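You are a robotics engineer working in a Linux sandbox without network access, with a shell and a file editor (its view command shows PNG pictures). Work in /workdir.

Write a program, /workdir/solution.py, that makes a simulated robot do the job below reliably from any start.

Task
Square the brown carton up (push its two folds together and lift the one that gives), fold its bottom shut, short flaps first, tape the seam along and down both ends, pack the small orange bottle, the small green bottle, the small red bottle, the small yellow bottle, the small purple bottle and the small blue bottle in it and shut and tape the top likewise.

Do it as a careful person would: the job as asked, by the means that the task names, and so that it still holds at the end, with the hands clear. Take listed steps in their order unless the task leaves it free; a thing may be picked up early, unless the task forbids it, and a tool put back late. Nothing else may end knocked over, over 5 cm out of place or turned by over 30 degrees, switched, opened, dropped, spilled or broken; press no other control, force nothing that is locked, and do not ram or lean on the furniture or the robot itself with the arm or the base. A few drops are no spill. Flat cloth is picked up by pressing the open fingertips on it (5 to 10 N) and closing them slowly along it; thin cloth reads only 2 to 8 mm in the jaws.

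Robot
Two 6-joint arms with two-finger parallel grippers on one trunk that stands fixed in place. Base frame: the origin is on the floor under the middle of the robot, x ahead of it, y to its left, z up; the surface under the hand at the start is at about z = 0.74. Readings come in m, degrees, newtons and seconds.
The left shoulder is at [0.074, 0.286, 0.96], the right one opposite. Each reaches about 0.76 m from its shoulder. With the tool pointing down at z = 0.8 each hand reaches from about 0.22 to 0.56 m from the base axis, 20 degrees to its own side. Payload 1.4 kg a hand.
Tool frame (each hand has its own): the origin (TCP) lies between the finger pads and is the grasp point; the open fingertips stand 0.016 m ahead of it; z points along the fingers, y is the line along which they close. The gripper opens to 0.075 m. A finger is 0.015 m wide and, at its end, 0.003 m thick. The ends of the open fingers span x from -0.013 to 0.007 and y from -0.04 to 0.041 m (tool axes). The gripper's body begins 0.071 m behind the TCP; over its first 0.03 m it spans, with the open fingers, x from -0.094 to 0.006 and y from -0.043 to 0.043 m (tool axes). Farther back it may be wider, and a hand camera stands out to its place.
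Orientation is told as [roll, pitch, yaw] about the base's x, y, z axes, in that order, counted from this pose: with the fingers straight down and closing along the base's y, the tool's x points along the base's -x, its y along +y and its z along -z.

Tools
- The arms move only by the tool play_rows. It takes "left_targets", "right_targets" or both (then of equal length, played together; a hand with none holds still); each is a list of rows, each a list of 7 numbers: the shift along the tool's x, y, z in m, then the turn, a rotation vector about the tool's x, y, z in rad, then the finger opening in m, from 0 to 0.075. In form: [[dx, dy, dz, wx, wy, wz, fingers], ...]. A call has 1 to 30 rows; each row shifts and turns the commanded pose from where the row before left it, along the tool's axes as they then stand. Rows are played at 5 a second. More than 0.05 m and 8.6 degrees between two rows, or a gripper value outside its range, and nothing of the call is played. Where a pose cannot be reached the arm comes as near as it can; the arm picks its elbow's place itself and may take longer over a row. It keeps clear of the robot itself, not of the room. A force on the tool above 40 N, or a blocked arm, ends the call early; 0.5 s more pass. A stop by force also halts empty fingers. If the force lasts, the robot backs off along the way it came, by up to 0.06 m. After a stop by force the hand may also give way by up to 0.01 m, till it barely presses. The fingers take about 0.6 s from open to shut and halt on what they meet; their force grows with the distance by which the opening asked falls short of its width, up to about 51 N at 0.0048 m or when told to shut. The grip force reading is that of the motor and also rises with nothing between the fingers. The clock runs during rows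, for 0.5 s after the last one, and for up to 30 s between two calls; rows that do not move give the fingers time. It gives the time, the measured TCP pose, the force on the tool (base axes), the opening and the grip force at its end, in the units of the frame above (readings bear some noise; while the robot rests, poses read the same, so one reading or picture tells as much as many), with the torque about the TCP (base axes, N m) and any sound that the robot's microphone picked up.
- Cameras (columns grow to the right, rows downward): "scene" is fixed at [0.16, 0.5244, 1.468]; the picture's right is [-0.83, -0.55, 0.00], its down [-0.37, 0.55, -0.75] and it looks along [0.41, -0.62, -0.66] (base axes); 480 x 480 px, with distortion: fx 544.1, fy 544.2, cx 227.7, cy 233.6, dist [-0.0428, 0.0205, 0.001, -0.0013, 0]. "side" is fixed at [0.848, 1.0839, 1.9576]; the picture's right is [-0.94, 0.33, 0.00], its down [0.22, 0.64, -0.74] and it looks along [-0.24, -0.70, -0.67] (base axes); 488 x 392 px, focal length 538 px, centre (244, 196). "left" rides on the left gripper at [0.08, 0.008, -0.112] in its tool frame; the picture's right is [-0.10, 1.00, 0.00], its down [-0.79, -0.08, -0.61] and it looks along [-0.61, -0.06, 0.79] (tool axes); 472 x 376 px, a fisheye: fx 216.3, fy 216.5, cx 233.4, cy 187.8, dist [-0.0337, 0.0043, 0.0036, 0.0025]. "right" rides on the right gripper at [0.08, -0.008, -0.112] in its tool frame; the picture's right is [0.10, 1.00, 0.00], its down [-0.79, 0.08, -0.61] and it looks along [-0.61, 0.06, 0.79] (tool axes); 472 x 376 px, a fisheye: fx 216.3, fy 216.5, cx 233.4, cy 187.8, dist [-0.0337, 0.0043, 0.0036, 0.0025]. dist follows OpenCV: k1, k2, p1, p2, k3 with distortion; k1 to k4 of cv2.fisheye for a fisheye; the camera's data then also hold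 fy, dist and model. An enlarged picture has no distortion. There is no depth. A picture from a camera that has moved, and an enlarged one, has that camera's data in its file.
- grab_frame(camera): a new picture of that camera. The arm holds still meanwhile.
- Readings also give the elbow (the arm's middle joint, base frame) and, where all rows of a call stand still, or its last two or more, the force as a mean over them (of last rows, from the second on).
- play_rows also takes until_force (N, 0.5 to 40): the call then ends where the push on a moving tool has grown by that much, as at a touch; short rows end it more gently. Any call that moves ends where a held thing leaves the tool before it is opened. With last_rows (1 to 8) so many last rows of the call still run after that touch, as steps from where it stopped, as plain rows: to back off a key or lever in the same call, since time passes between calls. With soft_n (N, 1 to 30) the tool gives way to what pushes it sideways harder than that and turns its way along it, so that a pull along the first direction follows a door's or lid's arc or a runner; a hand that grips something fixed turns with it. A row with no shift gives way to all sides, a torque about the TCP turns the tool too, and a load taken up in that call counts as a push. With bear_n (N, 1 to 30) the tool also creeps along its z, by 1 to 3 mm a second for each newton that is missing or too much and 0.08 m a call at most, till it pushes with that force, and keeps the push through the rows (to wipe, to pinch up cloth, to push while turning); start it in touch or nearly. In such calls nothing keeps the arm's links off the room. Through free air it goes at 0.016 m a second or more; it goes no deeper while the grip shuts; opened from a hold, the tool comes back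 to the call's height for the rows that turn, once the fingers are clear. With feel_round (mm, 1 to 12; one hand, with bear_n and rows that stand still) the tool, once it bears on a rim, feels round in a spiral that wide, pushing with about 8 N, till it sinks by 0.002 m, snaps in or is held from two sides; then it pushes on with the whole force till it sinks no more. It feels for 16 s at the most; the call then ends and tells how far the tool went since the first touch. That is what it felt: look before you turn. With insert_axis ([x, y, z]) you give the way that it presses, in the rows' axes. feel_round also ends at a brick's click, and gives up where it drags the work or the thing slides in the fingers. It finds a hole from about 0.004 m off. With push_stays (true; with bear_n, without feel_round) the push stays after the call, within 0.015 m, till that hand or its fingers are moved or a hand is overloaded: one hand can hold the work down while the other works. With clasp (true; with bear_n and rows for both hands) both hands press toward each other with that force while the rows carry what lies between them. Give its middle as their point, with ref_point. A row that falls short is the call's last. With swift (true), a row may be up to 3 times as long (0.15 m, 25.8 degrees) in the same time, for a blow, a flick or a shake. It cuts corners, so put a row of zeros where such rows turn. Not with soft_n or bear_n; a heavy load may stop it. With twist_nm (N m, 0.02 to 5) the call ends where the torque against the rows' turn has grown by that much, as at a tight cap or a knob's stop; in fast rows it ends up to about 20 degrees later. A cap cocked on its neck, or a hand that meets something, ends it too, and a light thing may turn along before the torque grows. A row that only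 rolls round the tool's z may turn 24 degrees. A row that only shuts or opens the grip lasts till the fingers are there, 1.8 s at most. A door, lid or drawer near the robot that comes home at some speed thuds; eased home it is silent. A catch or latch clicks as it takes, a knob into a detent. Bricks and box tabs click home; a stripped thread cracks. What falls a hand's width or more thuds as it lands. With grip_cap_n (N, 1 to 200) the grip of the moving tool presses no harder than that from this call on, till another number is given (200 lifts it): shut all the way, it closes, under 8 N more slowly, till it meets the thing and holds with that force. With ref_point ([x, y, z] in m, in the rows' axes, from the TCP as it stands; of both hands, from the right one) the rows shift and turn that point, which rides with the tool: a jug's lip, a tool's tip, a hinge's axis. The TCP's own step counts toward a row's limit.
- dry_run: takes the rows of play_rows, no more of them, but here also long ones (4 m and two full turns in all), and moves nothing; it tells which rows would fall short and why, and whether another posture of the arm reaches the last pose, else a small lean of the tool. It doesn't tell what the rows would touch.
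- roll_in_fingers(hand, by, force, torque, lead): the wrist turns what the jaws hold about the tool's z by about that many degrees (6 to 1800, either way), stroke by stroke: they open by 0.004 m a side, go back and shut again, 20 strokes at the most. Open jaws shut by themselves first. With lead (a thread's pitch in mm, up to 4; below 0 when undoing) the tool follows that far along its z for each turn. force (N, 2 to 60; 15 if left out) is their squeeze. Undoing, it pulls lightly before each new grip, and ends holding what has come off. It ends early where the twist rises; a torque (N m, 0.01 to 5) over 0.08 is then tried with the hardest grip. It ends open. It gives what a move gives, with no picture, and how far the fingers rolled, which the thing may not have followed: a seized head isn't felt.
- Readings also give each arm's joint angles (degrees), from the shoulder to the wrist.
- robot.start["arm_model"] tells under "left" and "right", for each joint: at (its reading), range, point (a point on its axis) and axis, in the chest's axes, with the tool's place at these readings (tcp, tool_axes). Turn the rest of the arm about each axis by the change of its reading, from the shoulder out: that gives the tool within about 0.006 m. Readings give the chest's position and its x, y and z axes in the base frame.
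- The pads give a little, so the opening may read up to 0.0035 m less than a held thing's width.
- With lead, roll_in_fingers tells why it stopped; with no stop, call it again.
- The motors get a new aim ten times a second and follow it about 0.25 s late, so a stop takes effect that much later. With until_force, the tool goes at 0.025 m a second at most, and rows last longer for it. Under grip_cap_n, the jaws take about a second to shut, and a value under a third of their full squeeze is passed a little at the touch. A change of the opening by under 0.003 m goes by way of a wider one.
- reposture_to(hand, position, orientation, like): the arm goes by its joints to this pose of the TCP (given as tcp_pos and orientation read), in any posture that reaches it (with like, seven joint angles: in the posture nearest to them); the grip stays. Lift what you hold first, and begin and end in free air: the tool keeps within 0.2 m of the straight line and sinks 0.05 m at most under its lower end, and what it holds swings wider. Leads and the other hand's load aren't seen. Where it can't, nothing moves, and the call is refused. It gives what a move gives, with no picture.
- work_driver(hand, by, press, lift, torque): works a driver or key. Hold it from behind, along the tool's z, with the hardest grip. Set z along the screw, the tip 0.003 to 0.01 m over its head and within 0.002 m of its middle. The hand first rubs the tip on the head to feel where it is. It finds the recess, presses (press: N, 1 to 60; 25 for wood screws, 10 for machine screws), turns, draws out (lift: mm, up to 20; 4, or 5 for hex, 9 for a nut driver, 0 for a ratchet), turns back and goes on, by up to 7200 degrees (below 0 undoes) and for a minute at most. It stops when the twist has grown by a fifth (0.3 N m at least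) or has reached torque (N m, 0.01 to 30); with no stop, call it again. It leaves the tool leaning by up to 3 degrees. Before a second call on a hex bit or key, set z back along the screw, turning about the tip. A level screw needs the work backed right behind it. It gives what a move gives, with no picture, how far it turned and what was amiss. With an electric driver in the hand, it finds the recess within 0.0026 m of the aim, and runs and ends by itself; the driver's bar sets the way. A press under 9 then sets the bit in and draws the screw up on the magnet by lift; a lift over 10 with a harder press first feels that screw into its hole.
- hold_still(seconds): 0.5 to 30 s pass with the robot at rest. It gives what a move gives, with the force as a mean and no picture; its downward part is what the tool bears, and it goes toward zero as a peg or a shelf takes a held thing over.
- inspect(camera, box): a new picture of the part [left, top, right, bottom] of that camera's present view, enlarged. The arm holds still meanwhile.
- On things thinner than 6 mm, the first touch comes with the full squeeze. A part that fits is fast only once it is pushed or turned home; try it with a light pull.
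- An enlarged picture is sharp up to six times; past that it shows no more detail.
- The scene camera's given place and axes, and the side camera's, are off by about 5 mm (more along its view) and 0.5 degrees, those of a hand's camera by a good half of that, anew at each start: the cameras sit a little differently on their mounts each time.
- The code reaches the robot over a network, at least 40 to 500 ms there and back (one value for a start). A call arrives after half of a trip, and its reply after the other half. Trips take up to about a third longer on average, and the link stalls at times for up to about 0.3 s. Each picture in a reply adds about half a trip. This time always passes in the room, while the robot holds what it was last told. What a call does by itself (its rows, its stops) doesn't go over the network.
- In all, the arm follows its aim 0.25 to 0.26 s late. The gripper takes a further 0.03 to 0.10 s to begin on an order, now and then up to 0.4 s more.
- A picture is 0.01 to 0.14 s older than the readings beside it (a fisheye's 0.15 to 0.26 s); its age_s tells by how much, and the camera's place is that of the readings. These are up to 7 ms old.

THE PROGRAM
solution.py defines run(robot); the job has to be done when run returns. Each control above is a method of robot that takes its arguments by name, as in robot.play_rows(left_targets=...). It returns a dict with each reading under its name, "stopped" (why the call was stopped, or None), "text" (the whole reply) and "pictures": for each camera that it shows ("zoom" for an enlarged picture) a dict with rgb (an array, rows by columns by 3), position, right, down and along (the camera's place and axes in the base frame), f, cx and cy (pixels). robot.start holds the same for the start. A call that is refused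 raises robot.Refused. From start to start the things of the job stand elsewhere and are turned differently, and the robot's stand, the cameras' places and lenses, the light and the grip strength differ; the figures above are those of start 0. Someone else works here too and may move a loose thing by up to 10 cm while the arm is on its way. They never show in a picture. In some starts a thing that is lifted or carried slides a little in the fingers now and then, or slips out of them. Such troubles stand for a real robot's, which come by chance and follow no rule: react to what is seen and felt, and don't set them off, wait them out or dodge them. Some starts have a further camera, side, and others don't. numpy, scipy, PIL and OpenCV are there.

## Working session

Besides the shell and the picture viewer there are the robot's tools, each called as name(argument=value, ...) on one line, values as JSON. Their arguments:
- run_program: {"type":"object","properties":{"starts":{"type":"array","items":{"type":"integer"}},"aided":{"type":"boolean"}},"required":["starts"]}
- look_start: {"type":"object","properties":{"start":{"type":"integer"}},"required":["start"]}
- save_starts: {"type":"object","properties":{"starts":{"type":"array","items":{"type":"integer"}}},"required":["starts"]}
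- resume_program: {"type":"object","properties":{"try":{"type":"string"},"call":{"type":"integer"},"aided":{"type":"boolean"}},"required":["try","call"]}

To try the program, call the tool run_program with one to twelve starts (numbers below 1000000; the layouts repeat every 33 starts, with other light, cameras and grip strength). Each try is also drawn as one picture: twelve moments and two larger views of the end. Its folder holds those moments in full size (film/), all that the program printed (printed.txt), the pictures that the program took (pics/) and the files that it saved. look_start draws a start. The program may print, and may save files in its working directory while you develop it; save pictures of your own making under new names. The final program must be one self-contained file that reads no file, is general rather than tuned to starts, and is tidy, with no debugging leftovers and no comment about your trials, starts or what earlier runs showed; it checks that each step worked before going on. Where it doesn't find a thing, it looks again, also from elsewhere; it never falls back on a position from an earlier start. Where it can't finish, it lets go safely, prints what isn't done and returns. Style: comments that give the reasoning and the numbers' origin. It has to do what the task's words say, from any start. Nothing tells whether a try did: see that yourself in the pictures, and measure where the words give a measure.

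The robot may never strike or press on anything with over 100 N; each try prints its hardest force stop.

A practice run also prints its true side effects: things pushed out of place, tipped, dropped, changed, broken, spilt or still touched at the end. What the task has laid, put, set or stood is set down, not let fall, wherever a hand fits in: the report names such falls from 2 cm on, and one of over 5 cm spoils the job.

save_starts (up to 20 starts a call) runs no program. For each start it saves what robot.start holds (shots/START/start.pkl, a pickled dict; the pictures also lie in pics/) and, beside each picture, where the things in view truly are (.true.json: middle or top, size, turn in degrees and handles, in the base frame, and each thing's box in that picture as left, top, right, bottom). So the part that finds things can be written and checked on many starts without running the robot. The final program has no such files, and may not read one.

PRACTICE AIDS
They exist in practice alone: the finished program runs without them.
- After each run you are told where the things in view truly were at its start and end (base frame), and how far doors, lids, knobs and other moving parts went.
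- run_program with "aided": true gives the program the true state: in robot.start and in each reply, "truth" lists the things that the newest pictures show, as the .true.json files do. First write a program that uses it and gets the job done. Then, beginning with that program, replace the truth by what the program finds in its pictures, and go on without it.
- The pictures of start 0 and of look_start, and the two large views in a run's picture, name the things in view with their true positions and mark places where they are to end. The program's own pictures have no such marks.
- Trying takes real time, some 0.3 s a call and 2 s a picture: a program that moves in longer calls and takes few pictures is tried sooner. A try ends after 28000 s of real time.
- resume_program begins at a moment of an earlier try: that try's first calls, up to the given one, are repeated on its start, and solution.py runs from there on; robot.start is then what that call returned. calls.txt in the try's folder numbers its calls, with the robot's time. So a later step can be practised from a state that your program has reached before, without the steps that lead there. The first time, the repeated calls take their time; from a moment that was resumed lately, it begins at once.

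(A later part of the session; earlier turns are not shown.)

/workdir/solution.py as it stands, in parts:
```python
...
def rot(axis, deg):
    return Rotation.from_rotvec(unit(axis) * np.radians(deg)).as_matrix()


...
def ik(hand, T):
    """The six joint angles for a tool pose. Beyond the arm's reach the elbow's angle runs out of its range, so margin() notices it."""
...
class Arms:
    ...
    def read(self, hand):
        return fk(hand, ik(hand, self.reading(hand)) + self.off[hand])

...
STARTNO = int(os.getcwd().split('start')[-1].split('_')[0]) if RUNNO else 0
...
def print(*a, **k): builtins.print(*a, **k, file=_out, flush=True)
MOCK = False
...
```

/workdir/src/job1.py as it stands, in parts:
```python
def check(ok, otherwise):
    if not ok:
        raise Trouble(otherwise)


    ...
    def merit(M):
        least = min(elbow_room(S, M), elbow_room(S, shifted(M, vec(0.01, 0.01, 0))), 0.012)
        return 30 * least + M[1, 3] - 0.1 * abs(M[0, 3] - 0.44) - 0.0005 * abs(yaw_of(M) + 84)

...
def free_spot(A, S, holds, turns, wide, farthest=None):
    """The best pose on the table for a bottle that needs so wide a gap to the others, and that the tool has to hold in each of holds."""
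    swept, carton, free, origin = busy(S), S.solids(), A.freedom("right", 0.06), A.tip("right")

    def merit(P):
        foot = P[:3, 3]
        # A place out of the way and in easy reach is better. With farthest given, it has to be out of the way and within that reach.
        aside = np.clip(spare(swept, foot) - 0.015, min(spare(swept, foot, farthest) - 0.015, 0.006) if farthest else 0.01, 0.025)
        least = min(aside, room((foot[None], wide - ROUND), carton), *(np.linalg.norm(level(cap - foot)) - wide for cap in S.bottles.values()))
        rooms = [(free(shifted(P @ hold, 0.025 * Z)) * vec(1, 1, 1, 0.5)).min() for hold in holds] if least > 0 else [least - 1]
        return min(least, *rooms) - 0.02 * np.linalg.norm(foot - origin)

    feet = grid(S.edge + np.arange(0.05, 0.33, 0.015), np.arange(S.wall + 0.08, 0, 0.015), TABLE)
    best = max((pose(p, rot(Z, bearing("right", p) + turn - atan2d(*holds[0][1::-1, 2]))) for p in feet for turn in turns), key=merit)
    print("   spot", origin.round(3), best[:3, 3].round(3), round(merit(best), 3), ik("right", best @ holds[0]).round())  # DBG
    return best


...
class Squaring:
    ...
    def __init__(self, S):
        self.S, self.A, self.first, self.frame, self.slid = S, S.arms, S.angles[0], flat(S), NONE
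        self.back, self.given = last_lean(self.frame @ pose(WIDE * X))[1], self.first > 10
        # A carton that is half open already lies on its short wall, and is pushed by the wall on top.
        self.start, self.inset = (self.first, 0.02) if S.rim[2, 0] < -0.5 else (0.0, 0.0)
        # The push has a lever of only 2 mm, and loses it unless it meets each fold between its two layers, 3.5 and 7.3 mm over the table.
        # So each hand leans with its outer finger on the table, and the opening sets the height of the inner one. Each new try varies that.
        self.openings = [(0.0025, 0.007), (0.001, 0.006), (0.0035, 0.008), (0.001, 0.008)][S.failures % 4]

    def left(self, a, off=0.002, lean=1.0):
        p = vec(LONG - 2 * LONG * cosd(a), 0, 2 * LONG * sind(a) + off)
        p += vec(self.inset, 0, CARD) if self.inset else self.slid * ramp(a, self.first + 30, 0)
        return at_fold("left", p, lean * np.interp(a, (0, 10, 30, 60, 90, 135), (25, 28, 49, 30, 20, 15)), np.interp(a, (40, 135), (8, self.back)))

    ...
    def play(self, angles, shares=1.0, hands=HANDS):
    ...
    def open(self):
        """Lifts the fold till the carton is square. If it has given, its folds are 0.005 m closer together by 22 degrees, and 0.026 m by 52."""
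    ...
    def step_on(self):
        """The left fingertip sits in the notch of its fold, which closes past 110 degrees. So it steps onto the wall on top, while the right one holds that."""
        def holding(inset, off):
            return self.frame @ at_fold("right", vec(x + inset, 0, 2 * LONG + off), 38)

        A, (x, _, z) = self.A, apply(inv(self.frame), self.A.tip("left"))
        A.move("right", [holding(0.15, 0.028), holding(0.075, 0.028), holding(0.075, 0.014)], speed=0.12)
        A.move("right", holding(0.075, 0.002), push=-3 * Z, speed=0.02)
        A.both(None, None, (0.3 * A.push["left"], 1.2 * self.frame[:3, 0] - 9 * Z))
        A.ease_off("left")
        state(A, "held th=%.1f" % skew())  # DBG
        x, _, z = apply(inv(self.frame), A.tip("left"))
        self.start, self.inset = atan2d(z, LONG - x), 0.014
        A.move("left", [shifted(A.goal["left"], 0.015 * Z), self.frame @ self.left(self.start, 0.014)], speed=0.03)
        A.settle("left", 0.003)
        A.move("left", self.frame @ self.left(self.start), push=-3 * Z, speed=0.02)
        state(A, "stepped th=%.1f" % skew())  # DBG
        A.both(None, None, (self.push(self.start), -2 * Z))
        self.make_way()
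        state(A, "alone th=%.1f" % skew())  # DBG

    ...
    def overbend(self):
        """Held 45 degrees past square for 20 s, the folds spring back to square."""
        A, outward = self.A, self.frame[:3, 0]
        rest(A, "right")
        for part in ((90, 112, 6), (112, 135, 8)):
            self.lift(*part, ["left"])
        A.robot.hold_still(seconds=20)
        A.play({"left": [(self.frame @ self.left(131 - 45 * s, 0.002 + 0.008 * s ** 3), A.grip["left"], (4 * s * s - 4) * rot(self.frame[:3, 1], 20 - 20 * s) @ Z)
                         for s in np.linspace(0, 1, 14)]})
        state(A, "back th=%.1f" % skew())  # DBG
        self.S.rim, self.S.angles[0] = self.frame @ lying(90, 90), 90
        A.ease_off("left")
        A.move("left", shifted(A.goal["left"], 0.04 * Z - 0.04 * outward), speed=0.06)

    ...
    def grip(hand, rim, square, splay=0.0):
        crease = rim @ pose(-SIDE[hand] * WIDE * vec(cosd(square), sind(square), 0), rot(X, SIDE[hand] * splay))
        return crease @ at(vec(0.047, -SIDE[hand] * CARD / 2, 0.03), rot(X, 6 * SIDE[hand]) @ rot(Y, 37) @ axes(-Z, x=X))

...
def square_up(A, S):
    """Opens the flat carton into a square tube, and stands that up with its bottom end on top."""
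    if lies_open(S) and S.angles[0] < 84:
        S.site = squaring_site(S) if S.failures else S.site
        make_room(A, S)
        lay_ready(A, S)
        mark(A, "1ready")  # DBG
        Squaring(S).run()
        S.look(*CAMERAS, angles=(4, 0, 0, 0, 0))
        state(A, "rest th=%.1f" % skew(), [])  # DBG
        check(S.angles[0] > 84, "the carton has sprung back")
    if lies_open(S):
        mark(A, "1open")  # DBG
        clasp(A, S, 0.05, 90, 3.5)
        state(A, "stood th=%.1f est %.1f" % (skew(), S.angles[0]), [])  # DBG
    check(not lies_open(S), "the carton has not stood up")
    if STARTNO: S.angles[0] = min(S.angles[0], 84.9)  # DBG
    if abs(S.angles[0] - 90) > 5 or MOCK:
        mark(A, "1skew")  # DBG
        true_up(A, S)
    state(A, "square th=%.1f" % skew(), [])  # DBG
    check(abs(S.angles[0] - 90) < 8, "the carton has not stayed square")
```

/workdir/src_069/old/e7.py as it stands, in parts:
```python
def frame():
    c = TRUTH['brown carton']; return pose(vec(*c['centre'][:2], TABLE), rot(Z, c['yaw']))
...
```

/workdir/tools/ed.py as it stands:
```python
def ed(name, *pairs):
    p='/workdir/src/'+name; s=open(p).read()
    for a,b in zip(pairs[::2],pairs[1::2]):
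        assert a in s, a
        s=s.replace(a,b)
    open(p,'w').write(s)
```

```bash
cd /workdir/tools; python3 - <<'EOF'
from ed import ed
ed('job1.py',
'''for hold in holds] if least > 0 else [least - 1]''','''for hold in holds] if least > -0.008 else [least - 1]''',
'''ik("right", best @ holds[0]).round())  # DBG
''','''ik("right", best @ holds[0]).round())  # DBG
    check(merit(best) > -0.05, "there is no free place for the bottle")
''',
'''[(0.0025, 0.007), (0.001, 0.006), (0.0035, 0.008), (0.001, 0.008)]''','''[(0.0028, 0.007), (0.0035, 0.008), (0.0025, 0.0065), (0.004, 0.007)]''',
'''    if STARTNO: S.angles[0] = min(S.angles[0], 84.9)  # DBG
''','',
'''        """The left fingertip sits in the notch of its fold, which closes past 110 degrees. So it steps onto the wall on top, while the right one holds that."""
''','''        """The left fingertip sits in its fold's notch, which closes past 110 degrees. So it steps onto the top wall, while the right one holds that."""
''',
'''    if abs(S.angles[0] - 90) > 5 or MOCK:
''','''    # From 4 degrees out of square on, the short flaps rub on the long ones as they go in.
    if abs(S.angles[0] - 90) > 4 or MOCK:
''')
EOF
./final; awk 'length>152{print FILENAME": "FNR": "length}' ../solution.py; awk '{if(length>m)m=length}END{print m}' ../final_067.py; grep -h "^stood" ../runs/07[45]_start*/out.txt | cut -c1-30 | tr '\n' ';'; sed -n '/^def at_fold/,/^def squaring_site/p' ../solution.py
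```

```text
2233 lines 162
../solution.py: 705: 158
../solution.py: 876: 159
../solution.py: 1177: 156
../solution.py: 1505: 162
../solution.py: 1687: 153
159
stood th=84.6 est 84.7 #146 | ;stood th=89.2 est 89.1 #290 | ;stood th=89.6 est 88.9 #152 | ;stood th=89.0 est 89.0 #181 | ;stood th=91.6 est 91.6 #158 | ;stood th=83.8 est 83.4 #268 | ;stood th=85.1 est 84.5 #162 | ;stood th=88.7 est 88.7 #165 | ;stood th=85.0 est 84.6 #144 | ;stood th=88.9 est 88.6 #210 | ;stood th=87.9 est 87.4 #280 | ;stood th=86.9 est 86.6 #130 | ;stood th=75.3 est 75.0 #155 | ;def at_fold(hand, p, lean, back=8):
    """A fingertip at p, in the axes of flat(). The wrist leans away from the carton and back to the robot; the fingers close across the fold."""
    return at(p, rot(Y, -SIDE[hand] * lean) @ rot(X, back) @ axes(-Z, x=-Y))


def last_lean(M):
    """The joints' margin as the left hand ends squaring a carton whose middle was at M, and how far its wrist has to lean back for that."""
    margins = {back: margin("left", M @ at_fold("left", vec(0.15, 0, 0.115), 15, back)) for back in (24, 30, 36)}
    return max(margins.values()), max(margins, key=lambda back: min(margins[back], 12))


def elbow_room(S, M):
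    """The room for squaring a carton whose middle is at M: from the gun, from the table's edge, and in the joints, at 1 mm for a degree."""
    sheet, stop = apply(M, SHEET), M @ at_fold("right", vec(0.155, 0, 0.045), 35)
    swept = [(sheet, 0)] + [body("left", M @ at_fold("left", p, lean)) for p, lean in ((vec(-0.15, 0, 0.002), 25), (vec(-0.12, 0, 0.04), 40))]
    joints = min(last_lean(M)[0], margin("right", stop))
    return min(*(room(balls, gun_solids(S.gun)) for balls in swept), sheet[:, 0].min() - S.edge + 0.045, joints / 1000)


def squaring_site(S):/workdir/tools/./final:8: SyntaxWarning: invalid escape sequence '\.'
  assert not re.search('MOCK|TRUTH|DBG|robot\.n\b',t)
python3.13: No module named pyflakes
```

```bash
cd /workdir/tools; python3 - <<'EOF'
from ed import ed
ed('job1.py',
'''    # From 4 degrees out of square on, the short flaps rub on the long ones as they go in.
''','''    # Each degree out of square puts a short flap's edge 1 mm aside as it goes in.
''',
'''check(abs(S.angles[0] - 90) < 8, "the carton has not''','''check(abs(S.angles[0] - 90) < 6, "the carton has not''',
'''        A.play({"left": [(self.frame @ self.left(131 - 45 * s, 0.002 + 0.008 * s ** 3), A.grip["left"], (4 * s * s - 4) * rot(self.frame[:3, 1], 20 - 20 * s) @ Z)
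                         for s in np.linspace(0, 1, 14)]})
''','''        A.play({"left": [(self.frame @ self.left(131 - 45 * s, 0.002 + 0.008 * s ** 3), A.grip["left"],
                          (4 * s * s - 4) * rot(self.frame[:3, 1], 20 - 20 * s) @ Z) for s in np.linspace(0, 1, 14)]})
''')
EOF
./final 2>/dev/null; cat > names.py <<'EOF'
import ast,builtins,symtable,re
src=open('/workdir/solution.py').read()
top=symtable.symtable(src,'s','exec'); defined={s.get_name() for s in top.get_symbols() if s.is_assigned() or s.is_imported() or s.is_namespace()}
def walk(t):
    for s in t.get_symbols():
        if s.is_global() and s.is_referenced() and s.get_name() not in defined and not hasattr(builtins,s.get_name()): print('undefined',s.get_name(),t.get_name())
        if t.get_type()=='function' and s.is_local() and s.is_assigned() and not s.is_referenced() and s.get_name()!='_' and not any(s.get_name() in c.get_identifiers() for c in alls(t)): print('unused local',s.get_name(),t.get_name())
    for c in t.get_children(): walk(c)
def alls(t): return [d for c in t.get_children() for d in [c]+alls(c)]
walk(top)
for n in sorted(defined|{n.name for n in ast.walk(ast.parse(src)) if isinstance(n,ast.FunctionDef)}):
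    if len(re.findall(r'\b%s\b'%n,src))<2: print('unused',n)
EOF
python3 names.py; cp ../solution.py ../final_076.py; rm -rf ../src_076; cp -r ../src ../src_076
```

```text
2233 lines 159
unused local opening eased
unused local push eased
unused local i play
unused local pushes play
unused local F path
unused local ways exits
unused local x match
unused local y match
unused local c match
unused local s match
unused local moved match
unused local count bottles_in
unused local below bottles_in
unused local parts lying_in
unused local more genexpr
unused local normal fit
unused local q fit
unused local others spot_bottles
unused local spot dragging
unused local swept make_room
unused local early make_room
unused local paths play
unused local push release
unused local part clasp
```

run_program(starts=[2112,2113,2114,2115,2116,2117,2118,2119,2120,2121,2122,2123])

```text
start 2112: the program ran to its end; ended at 1505 s after 909 calls; force stops 0; side effects: none; picture: runs/076_start2112/film.png
truly, at the start (base frame, m): brown carton middle [0.419, 0.122, 0.742], turned -71.0 degrees; small orange bottle middle [0.522, -0.324, 0.793], turned -30.0 degrees; brown carton inside top [0.365, 0.103, 0.798], turned -71.0 degrees; small green bottle middle [0.388, -0.162, 0.793], turned 78.0 degrees; small red bottle middle [0.478, -0.145, 0.793], turned 131.0 degrees; small yellow bottle middle [0.643, -0.293, 0.793], turned 147.0 degrees; small purple bottle middle [0.565, -0.209, 0.793], turned 109.0 degrees; small blue bottle middle [0.374, -0.272, 0.793], turned -164.0 degrees; brown carton front bottom flap middle [0.333, 0.092, 0.742], turned to 0.0 degrees (shut 90.0, open 0.0); brown carton left bottom flap middle [0.328, 0.117, 0.748], turned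 to 0.0 degrees (shut 90.0, open 0.0); brown carton back bottom flap middle [0.369, -0.012, 0.749], turned to 0.0 degrees (shut 90.0, open 0.0); brown carton left wall middle [0.41, 0.146, 0.748], turned to 2.0 degrees (shut 90.0, open 0.0); brown carton back wall middle [0.455, 0.018, 0.749], turned to 178.0 degrees (shut 90.0, open 0.0); brown carton left top flap middle [0.492, 0.174, 0.748], turned to 0.0 degrees (shut 90.0, open 0.0); brown carton front top flap middle [0.504, 0.152, 0.742], turned to 0.0 degrees (shut 90.0, open 0.0); brown carton back top flap middle [0.54, 0.048, 0.749], turned to 0.0 degrees (shut 90.0, open 0.0)
truly, at the end (base frame, m): brown carton middle [0.39, 0.071, 0.804], turned 18.0 degrees; small orange bottle middle [0.452, 0.067, 0.801], turned 72.0 degrees; brown carton inside top [0.407, 0.017, 0.748], turned 18.0 degrees; small green bottle middle [0.463, 0.025, 0.801], turned 168.0 degrees; small yellow bottle middle [0.368, -0.021, 0.801], turned 177.0 degrees; small blue bottle middle [0.418, -0.008, 0.797], turned -58.0 degrees; folded blue t-shirt middle [0.445, 0.615, 0.771], turned -179.0 degrees; folded white t-shirt middle [0.451, 0.61, 0.75], turned 179.0 degrees; brown carton left top flap middle [0.358, 0.003, 0.863], turned to 89.9 degrees (shut 90.0, open 0.0); brown carton back top flap middle [0.421, -0.008, 0.867], turned to 90.3 degrees (shut 90.0, open 0.0); brown carton left wall middle [0.332, -0.007, 0.804], turned to 86.6 degrees (shut 90.0, open 0.0); brown carton back wall middle [0.43, -0.035, 0.804], turned to 93.4 degrees (shut 90.0, open 0.0)
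truly, parts that move: brown carton front bottom flap turns from 90 (shut) to 0 (open) degrees: 0 at the start, -1.7 to 90.4 on the way, 90 at the end; brown carton left bottom flap turns from 90 (shut) to 0 (open) degrees: 0 at the start, 0 to 105.1 on the way, 89.6 at the end; brown carton back bottom flap turns from 90 (shut) to 0 (open) degrees: 0 at the start, 0 to 90.4 on the way, 90 at the end; brown carton left wall turns from 90 (shut) to 0 (open) degrees: 2 at the start, 2 to 135 on the way, 86.6 at the end; brown carton back wall turns from 90 (shut) to 0 (open) degrees: 178 at the start, 45 to 178 on the way, 93.4 at the end; brown carton left top flap turns from 90 (shut) to 0 (open) degrees: 0 at the start, 0 to 97.1 on the way, 89.9 at the end; brown carton front top flap turns from 90 (shut) to 0 (open) degrees: 0 at the start, -2.5 to 90.4 on the way, 90.3 at the end; brown carton back top flap turns from 90 (shut) to 0 (open) degrees: 0 at the start, -1.5 to 90.4 on the way, 90.3 at the end
Trouble: the fingertip has slid off its place on the flap.
Done: the carton is packed, shut and taped.

start 2113: the program ran to its end; ended at 1176 s after 610 calls; force stops 0; side effects: none; picture: runs/076_start2113/film.png
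truly, at the start (base frame, m): brown carton middle [0.386, 0.049, 0.742], turned -97.0 degrees; small orange bottle middle [0.34, -0.424, 0.793], turned 55.0 degrees; brown carton inside top [0.329, 0.057, 0.798], turned -97.0 degrees; small green bottle middle [0.431, -0.232, 0.793], turned 19.0 degrees; small red bottle middle [0.362, -0.191, 0.793], turned -97.0 degrees; small yellow bottle middle [0.243, -0.185, 0.793], turned -25.0 degrees; small purple bottle middle [0.505, -0.241, 0.793], turned 141.0 degrees; small blue bottle middle [0.295, -0.275, 0.793], turned 92.0 degrees; brown carton back bottom flap middle [0.282, -0.048, 0.749], turned to 0.0 degrees (shut 90.0, open 0.0); brown carton front bottom flap middle [0.295, 0.061, 0.742], turned to 0.0 degrees (shut 90.0, open 0.0); brown carton left bottom flap middle [0.302, 0.085, 0.748], turned to 0.0 degrees (shut 90.0, open 0.0); brown carton back wall middle [0.372, -0.06, 0.749], turned to 178.0 degrees (shut 90.0, open 0.0); brown carton right wall middle [0.369, -0.085, 0.744], turned to 2.0 degrees (shut 90.0, open 0.0); brown carton left wall middle [0.389, 0.074, 0.748], turned to 2.0 degrees (shut 90.0, open 0.0); brown carton back top flap middle [0.462, -0.071, 0.749], turned to 0.0 degrees (shut 90.0, open 0.0); brown carton left top flap middle [0.475, 0.063, 0.748], turned to 0.0 degrees (shut 90.0, open 0.0)
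truly, at the end (base frame, m): brown carton middle [0.489, -0.13, 0.742], turned 24.0 degrees; small orange bottle middle [0.34, -0.424, 0.793], turned 55.0 degrees; brown carton inside top [0.512, -0.181, 0.798], turned 24.0 degrees; small green bottle middle [0.423, -0.352, 0.793], turned 0.0 degrees; small red bottle middle [0.348, -0.321, 0.793], turned -124.0 degrees; small yellow bottle middle [0.271, -0.346, 0.793], turned -86.0 degrees; small purple bottle middle [0.543, -0.303, 0.793], turned 133.0 degrees; small blue bottle middle [0.295, -0.275, 0.793], turned 92.0 degrees; folded blue t-shirt middle [0.345, 0.565, 0.771], turned -179.0 degrees; folded white t-shirt middle [0.351, 0.56, 0.75], turned 179.0 degrees; brown carton left bottom flap middle [0.467, -0.207, 0.797], turned to 84.5 degrees (shut 90.0, open 0.0); brown carton left wall middle [0.416, -0.162, 0.799], turned to 87.4 degrees (shut 90.0, open 0.0); brown carton back bottom flap middle [0.53, -0.211, 0.855], turned to 1.4 degrees (shut 90.0, open 0.0); brown carton back wall middle [0.493, -0.128, 0.855], turned to 92.6 degrees (shut 90.0, open 0.0); brown carton left top flap middle [0.381, -0.083, 0.799], turned to 0.0 degrees (shut 90.0, open 0.0); brown carton front bottom flap middle [0.526, -0.212, 0.749], turned to 14.5 degrees (shut 90.0, open 0.0)
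truly, parts that move: brown carton back bottom flap turns from 90 (shut) to 0 (open) degrees: 0 at the start, -13.6 to 1.5 on the way, 1.4 at the end; brown carton front bottom flap turns from 90 (shut) to 0 (open) degrees: 0 at the start, -21.3 to 33.4 on the way, 14.5 at the end; brown carton left bottom flap turns from 90 (shut) to 0 (open) degrees: 0 at the start, -1.8 to 103.4 on the way, 84.5 at the end; brown carton back wall turns from 90 (shut) to 0 (open) degrees: 178 at the start, 47.8 to 178 on the way, 92.6 at the end; brown carton right wall turns from 90 (shut) to 0 (open) degrees: 2 at the start, 2 to 132.2 on the way, 87.3 at the end; brown carton left wall turns from 90 (shut) to 0 (open) degrees: 2 at the start, 2 to 132.2 on the way, 87.4 at the end; brown carton back top flap turns from 90 (shut) to 0 (open) degrees: 0 at the start, -1.2 to 21.4 on the way, 7.5 at the end; brown carton left top flap turns from 90 (shut) to 0 (open) degrees: 0 at the start, 0 to 0 on the way, 0 at the end
Trouble: the left fingertip has slipped off its fold.
Trouble: the right hand has missed the flap.
Trouble: the carton is not to be seen as it should be.
Trouble: the fingertip has slid off its place on the flap.
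Trouble: the fingertip has slid off its place on the flap.
Trouble: the carton is not to be seen as it should be.
Trouble: the carton stands out of reach.
Trouble: the carton stands out of reach.
Trouble: the carton stands out of reach.
Trouble: the carton stands out of reach.
Trouble: the carton stands out of reach.
Not done: shut and tape the bottom; turn the carton over; pack the bottles; shut and tape the top.

start 2114: the program ran to its end; ended at 1796 s after 1100 calls; force stops 0; side effects: none; picture: runs/076_start2114/film.png
truly, at the start (base frame, m): brown carton middle [0.439, 0.024, 0.742], turned -16.0 degrees; small orange bottle middle [0.37, -0.221, 0.793], turned -96.0 degrees; brown carton inside top [0.424, -0.03, 0.798], turned -16.0 degrees; small green bottle middle [0.451, -0.28, 0.793], turned 164.0 degrees; small red bottle middle [0.532, -0.175, 0.793], turned -165.0 degrees; small yellow bottle middle [0.561, -0.367, 0.793], turned 27.0 degrees; small purple bottle middle [0.321, -0.143, 0.793], turned 124.0 degrees; small blue bottle middle [0.359, -0.426, 0.793], turned -112.0 degrees; brown carton left bottom flap middle [0.391, -0.053, 0.748], turned to 0.0 degrees (shut 90.0, open 0.0); brown carton left wall middle [0.415, 0.031, 0.748], turned to 2.0 degrees (shut 90.0, open 0.0); brown carton front bottom flap middle [0.414, -0.063, 0.742], turned to 0.0 degrees (shut 90.0, open 0.0); brown carton left top flap middle [0.44, 0.114, 0.748], turned to 0.0 degrees (shut 90.0, open 0.0); brown carton front top flap middle [0.465, 0.111, 0.742], turned to 0.0 degrees (shut 90.0, open 0.0); brown carton back bottom flap middle [0.52, -0.094, 0.749], turned to 0.0 degrees (shut 90.0, open 0.0); brown carton back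 wall middle [0.545, -0.007, 0.749], turned to 178.0 degrees (shut 90.0, open 0.0); brown carton back top flap middle [0.57, 0.081, 0.749], turned to 0.0 degrees (shut 90.0, open 0.0)
truly, at the end (base frame, m): brown carton middle [0.402, 0.083, 0.804], turned 19.0 degrees; small orange bottle middle [0.459, 0.078, 0.801], turned -6.0 degrees; brown carton inside top [0.421, 0.029, 0.748], turned 19.0 degrees; small green bottle middle [0.474, 0.037, 0.801], turned -91.0 degrees; small red bottle middle [0.367, 0.039, 0.801], turned -56.0 degrees; small yellow bottle middle [0.385, -0.012, 0.801], turned 59.0 degrees; small purple bottle middle [0.408, 0.059, 0.797], turned -89.0 degrees; small blue bottle middle [0.43, 0.004, 0.797], turned 23.0 degrees; folded blue t-shirt middle [0.395, 0.565, 0.771], turned -179.0 degrees; folded white t-shirt middle [0.401, 0.56, 0.75], turned 179.0 degrees; brown carton left top flap middle [0.372, 0.014, 0.863], turned to 89.8 degrees (shut 90.0, open 0.0); brown carton back top flap middle [0.436, 0.004, 0.867], turned to 90.1 degrees (shut 90.0, open 0.0); brown carton left wall middle [0.346, 0.004, 0.804], turned to 86.6 degrees (shut 90.0, open 0.0); brown carton back wall middle [0.445, -0.023, 0.804], turned to 93.4 degrees (shut 90.0, open 0.0)
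truly, parts that move: brown carton left bottom flap turns from 90 (shut) to 0 (open) degrees: 0 at the start, 0 to 103.9 on the way, 89.6 at the end; brown carton left wall turns from 90 (shut) to 0 (open) degrees: 2 at the start, 2 to 135 on the way, 86.6 at the end; brown carton front bottom flap turns from 90 (shut) to 0 (open) degrees: 0 at the start, -3.7 to 90.4 on the way, 89.9 at the end; brown carton left top flap turns from 90 (shut) to 0 (open) degrees: 0 at the start, 0 to 98.6 on the way, 89.8 at the end; brown carton front top flap turns from 90 (shut) to 0 (open) degrees: 0 at the start, -2.3 to 90.4 on the way, 90.2 at the end; brown carton back bottom flap turns from 90 (shut) to 0 (open) degrees: 0 at the start, 0 to 90.4 on the way, 90 at the end; brown carton back wall turns from 90 (shut) to 0 (open) degrees: 178 at the start, 45 to 178 on the way, 93.4 at the end; brown carton back top flap turns from 90 (shut) to 0 (open) degrees: 0 at the start, -1.3 to 90.4 on the way, 90.1 at the end
Trouble: the fingertip has slid off its place on the flap.
Trouble: the fingertip has slid off its place on the flap.
Trouble: the fingertip has slid off its place on the flap.
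Done: the carton is packed, shut and taped.

start 2115: the program ran to its end; ended at 1147 s after 639 calls; force stops 0; side effects: none; picture: runs/076_start2115/film.png
truly, at the start (base frame, m): brown carton middle [0.443, 0.08, 0.742], turned -65.0 degrees; small orange bottle middle [0.549, -0.158, 0.793], turned -54.0 degrees; brown carton inside top [0.392, 0.056, 0.798], turned -65.0 degrees; small green bottle middle [0.452, -0.307, 0.793], turned 34.0 degrees; small red bottle middle [0.367, -0.152, 0.793], turned -164.0 degrees; small yellow bottle middle [0.565, -0.275, 0.793], turned -114.0 degrees; small purple bottle middle [0.635, 0.003, 0.793], turned 58.0 degrees; small blue bottle middle [0.345, -0.218, 0.793], turned 79.0 degrees; folded blue t-shirt middle [0.445, 0.615, 0.771], turned -179.0 degrees; folded white t-shirt middle [0.451, 0.61, 0.75], turned 179.0 degrees; blue tape gun middle [0.522, 0.313, 0.769], turned 7.0 degrees; brown carton left wall middle [0.433, 0.103, 0.748], turned to 2.0 degrees (shut 90.0, open 0.0); brown carton left top flap middle [0.511, 0.14, 0.748], turned to 0.0 degrees (shut 90.0, open 0.0); brown carton left bottom flap middle [0.354, 0.066, 0.748], turned to 0.0 degrees (shut 90.0, open 0.0)
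truly, at the end (base frame, m): brown carton middle [0.398, 0.08, 0.858], turned -153.0 degrees; small orange bottle middle [0.532, -0.348, 0.793], turned -76.0 degrees; brown carton inside top [0.424, 0.029, 0.915], turned -153.0 degrees; small green bottle middle [0.458, -0.347, 0.793], turned 28.0 degrees; small red bottle middle [0.385, -0.358, 0.793], turned 161.0 degrees; small yellow bottle middle [0.565, -0.275, 0.793], turned -114.0 degrees; small purple bottle middle [0.446, -0.415, 0.793], turned 14.0 degrees; small blue bottle middle [0.341, -0.31, 0.793], turned 14.0 degrees; folded blue t-shirt middle [0.445, 0.615, 0.771], turned -179.0 degrees; folded white t-shirt middle [0.451, 0.61, 0.75], turned 179.0 degrees; brown carton back bottom flap middle [0.452, -0.02, 0.949], turned to 0.8 degrees (shut 90.0, open 0.0); brown carton right bottom flap middle [0.376, 0.005, 0.927], turned to 69.5 degrees (shut 90.0, open 0.0); brown carton right wall middle [0.352, -0.007, 0.858], turned to 91.4 degrees (shut 90.0, open 0.0); brown carton back wall middle [0.452, -0.021, 0.858], turned to 88.6 degrees (shut 90.0, open 0.0); brown carton right top flap middle [0.352, -0.007, 0.772], turned to 0.1 degrees (shut 90.0, open 0.0)
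truly, parts that move: brown carton left wall turns from 90 (shut) to 0 (open) degrees: 2 at the start, 2 to 135 on the way, 91.4 at the end; brown carton left top flap turns from 90 (shut) to 0 (open) degrees: 0 at the start, 0 to 0 on the way, 0 at the end; brown carton left bottom flap turns from 90 (shut) to 0 (open) degrees: 0 at the start, 0 to 100.6 on the way, 58.3 at the end; brown carton back bottom flap turns from 90 (shut) to 0 (open) degrees: 0 at the start, -8.4 to 9.3 on the way, 0.8 at the end; brown carton back wall turns from 90 (shut) to 0 (open) degrees: 178 at the start, 45 to 178 on the way, 88.6 at the end; brown carton front bottom flap turns from 90 (shut) to 0 (open) degrees: 0 at the start, -2.5 to 0.3 on the way, -1.3 at the end; brown carton back top flap turns from 90 (shut) to 0 (open) degrees: 0 at the start, -3.2 to 1.9 on the way, 0.9 at the end; brown carton front top flap turns from 90 (shut) to 0 (open) degrees: 0 at the start, -0.4 to 7.1 on the way, 0.7 at the end
Trouble: the fingertip has slid off its place on the flap.
Trouble: the fingertip has slid off its place on the flap.
Trouble: the arm was blocked (hand on something outside).
Trouble: the fingertip has slid off its place on the flap.
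Trouble: the arm was blocked (hand on something outside).
Trouble: the fingertip has slid off its place on the flap.
Trouble: the fingertip has slid off its place on the flap.
Not done: shut and tape the bottom; turn the carton over; pack the bottles; shut and tape the top.

start 2116: the program ran to its end; ended at 1427 s after 850 calls; force stops 0; side effects: none; picture: runs/076_start2116/film.png
truly, at the start (base frame, m): small orange bottle middle [0.574, -0.302, 0.793], turned 36.0 degrees; brown carton inside top [0.514, 0.065, 0.798], turned -176.0 degrees; small green bottle middle [0.351, -0.292, 0.793], turned 109.0 degrees; small red bottle middle [0.403, -0.157, 0.793], turned -40.0 degrees; small yellow bottle middle [0.313, -0.152, 0.793], turned -43.0 degrees; small purple bottle middle [0.499, -0.189, 0.793], turned 128.0 degrees; small blue bottle middle [0.444, -0.366, 0.793], turned 103.0 degrees; brown carton right wall middle [0.383, -0.002, 0.744], turned to 2.0 degrees (shut 90.0, open 0.0); brown carton back wall middle [0.409, 0.0, 0.749], turned to 178.0 degrees (shut 90.0, open 0.0); brown carton back bottom flap middle [0.402, 0.09, 0.749], turned to 0.0 degrees (shut 90.0, open 0.0); brown carton back top flap middle [0.416, -0.091, 0.749], turned to 0.0 degrees (shut 90.0, open 0.0); brown carton front bottom flap middle [0.511, 0.099, 0.742], turned to 0.0 degrees (shut 90.0, open 0.0); brown carton front top flap middle [0.525, -0.082, 0.742], turned to 0.0 degrees (shut 90.0, open 0.0); brown carton left wall middle [0.543, 0.01, 0.748], turned to 2.0 degrees (shut 90.0, open 0.0); brown carton left bottom flap middle [0.537, 0.097, 0.748], turned to 0.0 degrees (shut 90.0, open 0.0); brown carton left top flap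 middle [0.55, -0.077, 0.748], turned to 0.0 degrees (shut 90.0, open 0.0)
truly, at the end (base frame, m): brown carton middle [0.381, 0.116, 0.858], turned -163.0 degrees; small orange bottle middle [0.574, -0.302, 0.793], turned 36.0 degrees; brown carton inside top [0.397, 0.062, 0.915], turned -163.0 degrees; small green bottle middle [0.351, -0.292, 0.793], turned 109.0 degrees; small red bottle middle [0.34, -0.365, 0.793], turned -116.0 degrees; small yellow bottle middle [0.459, -0.288, 0.793], turned -72.0 degrees; small purple bottle middle [0.521, -0.229, 0.793], turned 150.0 degrees; small blue bottle middle [0.444, -0.366, 0.793], turned 103.0 degrees; folded blue t-shirt middle [0.445, 0.615, 0.771], turned -179.0 degrees; brown carton back bottom flap middle [0.408, 0.005, 0.949], turned to -1.3 degrees (shut 90.0, open 0.0); folded white t-shirt middle [0.451, 0.61, 0.75], turned 179.0 degrees; brown carton back wall middle [0.408, 0.006, 0.858], turned to 93.7 degrees (shut 90.0, open 0.0); brown carton right bottom flap middle [0.341, 0.043, 0.929], turned to 64.6 degrees (shut 90.0, open 0.0); brown carton right wall middle [0.316, 0.037, 0.858], turned to 86.3 degrees (shut 90.0, open 0.0)
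truly, parts that move: brown carton right wall turns from 90 (shut) to 0 (open) degrees: 2 at the start, 2 to 135 on the way, 86.3 at the end; brown carton back wall turns from 90 (shut) to 0 (open) degrees: 178 at the start, 45 to 178 on the way, 93.7 at the end; brown carton back bottom flap turns from 90 (shut) to 0 (open) degrees: 0 at the start, -16.6 to 10.1 on the way, -1.3 at the end; brown carton back top flap turns from 90 (shut) to 0 (open) degrees: 0 at the start, -1.6 to 2.1 on the way, -1.2 at the end; brown carton front bottom flap turns from 90 (shut) to 0 (open) degrees: 0 at the start, -16.7 to 1.8 on the way, -4.4 at the end; brown carton front top flap turns from 90 (shut) to 0 (open) degrees: 0 at the start, -0.2 to 7.8 on the way, 1.6 at the end; brown carton left wall turns from 90 (shut) to 0 (open) degrees: 2 at the start, 2 to 135 on the way, 86.3 at the end; brown carton left bottom flap turns from 90 (shut) to 0 (open) degrees: 0 at the start, 0 to 104.5 on the way, 61.9 at the end
Trouble: the held thing left the tool.
Trouble: the fingertip has slid off its place on the flap.
Trouble: the arm was blocked (hand on something outside).
Trouble: the fingertip has slid off its place on the flap.
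Trouble: the fingertip has slid off its place on the flap.
Trouble: the fingertip has slid off its place on the flap.
Trouble: the fingertip has slid off its place on the flap.
Trouble: the fingertip has slid off its place on the flap.
Not done: shut and tape the bottom; turn the carton over; pack the bottles; shut and tape the top.

start 2117: the program ran to its end; ended at 1336 s after 777 calls; force stops 0; side effects: none; picture: runs/076_start2117/film.png
truly, at the start (base frame, m): brown carton middle [0.481, 0.116, 0.742], turned -89.0 degrees; small orange bottle middle [0.412, -0.312, 0.793], turned -34.0 degrees; brown carton inside top [0.425, 0.115, 0.798], turned -89.0 degrees; small green bottle middle [0.491, -0.244, 0.793], turned -158.0 degrees; small red bottle middle [0.644, -0.321, 0.793], turned 69.0 degrees; small yellow bottle middle [0.715, -0.163, 0.793], turned 74.0 degrees; small purple bottle middle [0.632, -0.158, 0.793], turned 142.0 degrees; small blue bottle middle [0.678, 0.016, 0.793], turned -94.0 degrees; brown carton back bottom flap middle [0.393, 0.004, 0.749], turned to 0.0 degrees (shut 90.0, open 0.0); folded blue t-shirt middle [0.495, 0.615, 0.771], turned -179.0 degrees; blue tape gun middle [0.537, 0.359, 0.769], turned 13.0 degrees; folded white t-shirt middle [0.501, 0.61, 0.75], turned 179.0 degrees; brown carton back wall middle [0.483, 0.006, 0.749], turned to 178.0 degrees (shut 90.0, open 0.0); brown carton left bottom flap middle [0.394, 0.139, 0.748], turned to 0.0 degrees (shut 90.0, open 0.0); brown carton front bottom flap middle [0.39, 0.114, 0.742], turned to 0.0 degrees (shut 90.0, open 0.0); brown carton back top flap middle [0.574, 0.008, 0.749], turned to 0.0 degrees (shut 90.0, open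 0.0)
truly, at the end (base frame, m): brown carton middle [0.409, 0.109, 0.858], turned -166.0 degrees; small orange bottle middle [0.412, -0.312, 0.793], turned -34.0 degrees; small green bottle middle [0.481, -0.297, 0.793], turned 165.0 degrees; small red bottle middle [0.566, -0.317, 0.793], turned -117.0 degrees; small yellow bottle middle [0.557, -0.404, 0.793], turned 68.0 degrees; small purple bottle middle [0.567, -0.239, 0.793], turned 105.0 degrees; small blue bottle middle [0.467, -0.375, 0.793], turned -134.0 degrees; brown carton back bottom flap middle [0.431, -0.004, 0.949], turned to -1.2 degrees (shut 90.0, open 0.0); brown carton back wall middle [0.43, -0.003, 0.858], turned to 93.5 degrees (shut 90.0, open 0.0); brown carton right bottom flap middle [0.365, 0.038, 0.93], turned to 64.1 degrees (shut 90.0, open 0.0); folded blue t-shirt middle [0.495, 0.615, 0.771], turned -179.0 degrees; brown carton right wall middle [0.34, 0.033, 0.858], turned to 86.5 degrees (shut 90.0, open 0.0); folded white t-shirt middle [0.501, 0.61, 0.75], turned 179.0 degrees; brown carton back top flap middle [0.431, -0.004, 0.768], turned to -1.2 degrees (shut 90.0, open 0.0)
truly, parts that move: brown carton back bottom flap turns from 90 (shut) to 0 (open) degrees: 0 at the start, -8.9 to 11 on the way, -1.2 at the end; brown carton back wall turns from 90 (shut) to 0 (open) degrees: 178 at the start, 45 to 178 on the way, 93.5 at the end; brown carton left bottom flap turns from 90 (shut) to 0 (open) degrees: 0 at the start, 0 to 109.3 on the way, 64.4 at the end; brown carton front bottom flap turns from 90 (shut) to 0 (open) degrees: 0 at the start, -2.9 to 1.2 on the way, -1.3 at the end; brown carton back top flap turns from 90 (shut) to 0 (open) degrees: 0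 at the start, -2.7 to 3.6 on the way, -1.2 at the end; brown carton right wall turns from 90 (shut) to 0 (open) degrees: 2 at the start, 2 to 100.4 on the way, 86.5 at the end; brown carton left wall turns from 90 (shut) to 0 (open) degrees: 2 at the start, 2 to 135 on the way, 86.5 at the end; brown carton front top flap turns from 90 (shut) to 0 (open) degrees: 0 at the start, -0.2 to 8.2 on the way, 1.6 at the end
Trouble: the held thing left the tool.
Trouble: the fingertip has slid off its place on the flap.
Trouble: the fingertip has slid off its place on the flap.
Trouble: the fingertip has slid off its place on the flap.
Trouble: the fingertip has slid off its place on the flap.
Trouble: the fingertip has slid off its place on the flap.
Trouble: the fingertip has slid off its place on the flap.
Not done: shut and tape the bottom; turn the carton over; pack the bottles; shut and tape the top.

start 2118: the program ran to its end; ended at 1201 s after 732 calls; force stops 0; side effects: none; picture: runs/076_start2118/film.png
truly, at the start (base frame, m): brown carton middle [0.39, 0.059, 0.742], turned -106.0 degrees; small orange bottle middle [0.322, -0.195, 0.793], turned -31.0 degrees; brown carton inside top [0.336, 0.075, 0.798], turned -106.0 degrees; small green bottle middle [0.321, -0.403, 0.793], turned -24.0 degrees; small red bottle middle [0.541, -0.312, 0.793], turned 25.0 degrees; small yellow bottle middle [0.446, -0.234, 0.793], turned 148.0 degrees; small purple bottle middle [0.454, -0.332, 0.793], turned 96.0 degrees; small blue bottle middle [0.579, -0.064, 0.793], turned 51.0 degrees; blue tape gun middle [0.447, 0.281, 0.769], turned 2.0 degrees; folded blue t-shirt middle [0.395, 0.565, 0.771], turned -179.0 degrees; folded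 white t-shirt middle [0.401, 0.56, 0.75], turned 179.0 degrees; brown carton left bottom flap middle [0.314, 0.108, 0.748], turned to 0.0 degrees (shut 90.0, open 0.0); brown carton right wall middle [0.352, -0.07, 0.744], turned to 2.0 degrees (shut 90.0, open 0.0); brown carton back top flap middle [0.447, -0.072, 0.749], turned to 0.0 degrees (shut 90.0, open 0.0); brown carton front bottom flap middle [0.303, 0.085, 0.742], turned to 0.0 degrees (shut 90.0, open 0.0); brown carton back wall middle [0.359, -0.046, 0.749], turned to 178.0 degrees (shut 90.0, open 0.0)
truly, at the end (base frame, m): brown carton middle [0.379, 0.099, 0.858], turned -169.0 degrees; small orange bottle middle [0.312, -0.321, 0.793], turned -57.0 degrees; brown carton inside top [0.389, 0.043, 0.915], turned -169.0 degrees; small green bottle middle [0.321, -0.403, 0.793], turned -24.0 degrees; small red bottle middle [0.541, -0.312, 0.793], turned 25.0 degrees; small yellow bottle middle [0.399, -0.397, 0.793], turned 155.0 degrees; small purple bottle middle [0.461, -0.364, 0.793], turned 92.0 degrees; small blue bottle middle [0.544, -0.385, 0.793], turned 18.0 degrees; folded blue t-shirt middle [0.395, 0.565, 0.771], turned -179.0 degrees; folded white t-shirt middle [0.401, 0.56, 0.75], turned 179.0 degrees; brown carton back bottom flap middle [0.398, -0.013, 0.949], turned to 1.5 degrees (shut 90.0, open 0.0); brown carton back wall middle [0.398, -0.013, 0.858], turned to 91.1 degrees (shut 90.0, open 0.0); brown carton right bottom flap middle [0.334, 0.032, 0.927], turned to 70.6 degrees (shut 90.0, open 0.0); blue tape gun middle [0.426, 0.284, 0.769], turned 2.0 degrees; brown carton right wall middle [0.308, 0.028, 0.858], turned to 88.9 degrees (shut 90.0, open 0.0)
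truly, parts that move: brown carton left bottom flap turns from 90 (shut) to 0 (open) degrees: 0 at the start, 0 to 105.2 on the way, 61.2 at the end; brown carton right wall turns from 90 (shut) to 0 (open) degrees: 2 at the start, 2 to 135 on the way, 88.9 at the end; brown carton back top flap turns from 90 (shut) to 0 (open) degrees: 0 at the start, -3.7 to 2.6 on the way, -1.4 at the end; brown carton front bottom flap turns from 90 (shut) to 0 (open) degrees: 0 at the start, -18.2 to 1.5 on the way, -6.7 at the end; brown carton back wall turns from 90 (shut) to 0 (open) degrees: 178 at the start, 45 to 178 on the way, 91.1 at the end; brown carton right bottom flap turns from 90 (shut) to 0 (open) degrees: -0 at the start, -0 to 119.3 on the way, 70.6 at the end; brown carton back bottom flap turns from 90 (shut) to 0 (open) degrees: 0 at the start, -15.8 to 10 on the way, 1.5 at the end; brown carton front top flap turns from 90 (shut) to 0 (open) degrees: 0 at the start, -0.3 to 9.3 on the way, 1.5 at the end
Trouble: the fingertip has slid off its place on the flap.
Trouble: the fingertip has slid off its place on the flap.
Trouble: the arm was blocked (hand on something outside).
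Trouble: the fingertip has slid off its place on the flap.
Trouble: the arm was blocked (hand on something outside).
Trouble: the fingertip has slid off its place on the flap.
Trouble: the fingertip has slid off its place on the flap.
Not done: shut and tape the bottom; turn the carton over; pack the bottles; shut and tape the top.

start 2119: the program ran to its end; ended at 1126 s after 716 calls; force stops 0; side effects: none; picture: runs/076_start2119/film.png
truly, at the start (base frame, m): brown carton middle [0.516, 0.222, 0.742], turned -89.0 degrees; small orange bottle middle [0.537, -0.028, 0.793], turned -47.0 degrees; brown carton inside top [0.46, 0.221, 0.798], turned -89.0 degrees; small green bottle middle [0.524, -0.229, 0.793], turned -102.0 degrees; small red bottle middle [0.485, -0.144, 0.793], turned -139.0 degrees; small yellow bottle middle [0.625, -0.043, 0.793], turned 105.0 degrees; small purple bottle middle [0.587, -0.113, 0.793], turned 99.0 degrees; small blue bottle middle [0.728, -0.116, 0.793], turned 96.0 degrees; brown carton back bottom flap middle [0.428, 0.11, 0.749], turned to 0.0 degrees (shut 90.0, open 0.0); brown carton front bottom flap middle [0.425, 0.22, 0.742], turned to 0.0 degrees (shut 90.0, open 0.0); brown carton left bottom flap middle [0.429, 0.245, 0.748], turned to 0.0 degrees (shut 90.0, open 0.0); brown carton back wall middle [0.519, 0.112, 0.749], turned to 178.0 degrees (shut 90.0, open 0.0); brown carton left wall middle [0.516, 0.247, 0.748], turned to 2.0 degrees (shut 90.0, open 0.0)
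truly, at the end (base frame, m): brown carton middle [0.447, 0.101, 0.858], turned -176.0 degrees; small orange bottle middle [0.509, -0.337, 0.793], turned -52.0 degrees; brown carton inside top [0.451, 0.045, 0.915], turned -176.0 degrees; small green bottle middle [0.543, -0.266, 0.793], turned -107.0 degrees; small red bottle middle [0.455, -0.283, 0.793], turned -157.0 degrees; small yellow bottle middle [0.441, -0.383, 0.793], turned 66.0 degrees; small purple bottle middle [0.57, -0.371, 0.793], turned 71.0 degrees; small blue bottle middle [0.493, -0.412, 0.793], turned 65.0 degrees; brown carton back bottom flap middle [0.448, -0.003, 0.948], turned to 18.9 degrees (shut 90.0, open 0.0); brown carton back wall middle [0.448, -0.013, 0.858], turned to 93.4 degrees (shut 90.0, open 0.0); brown carton right bottom flap middle [0.394, 0.039, 0.918], turned to 87.1 degrees (shut 90.0, open 0.0); brown carton right wall middle [0.366, 0.039, 0.858], turned to 86.6 degrees (shut 90.0, open 0.0)
truly, parts that move: brown carton back bottom flap turns from 90 (shut) to 0 (open) degrees: 0 at the start, -4.7 to 42.5 on the way, 18.9 at the end; brown carton front bottom flap turns from 90 (shut) to 0 (open) degrees: 0 at the start, -2.3 to 0.9 on the way, -1.3 at the end; brown carton left bottom flap turns from 90 (shut) to 0 (open) degrees: 0 at the start, 0 to 106.3 on the way, 69.2 at the end; brown carton back wall turns from 90 (shut) to 0 (open) degrees: 178 at the start, 45 to 178 on the way, 93.4 at the end; brown carton left wall turns from 90 (shut) to 0 (open) degrees: 2 at the start, 2 to 135 on the way, 86.6 at the end; brown carton right wall turns from 90 (shut) to 0 (open) degrees: 2 at the start, 2 to 97.8 on the way, 86.6 at the end; brown carton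 back top flap turns from 90 (shut) to 0 (open) degrees: 0 at the start, -3.9 to 1.5 on the way, -1.2 at the end; brown carton right bottom flap turns from 90 (shut) to 0 (open) degrees: -0 at the start, -0 to 111.5 on the way, 87.1 at the end
Trouble: the fingertip has slid off its place on the flap.
Trouble: the arm was blocked (hand on something outside).
Trouble: the fingertip has slid off its place on the flap.
Trouble: the fingertip has slid off its place on the flap.
Trouble: the arm was blocked (hand on something outside).
Trouble: the flap does not go down.
Trouble: the fingertip has slid off its place on the flap.
Not done: shut and tape the bottom; turn the carton over; pack the bottles; shut and tape the top.

start 2120: the program ran to its end; ended at 1100 s after 637 calls; force stops 0; side effects: none; picture: runs/076_start2120/film.png
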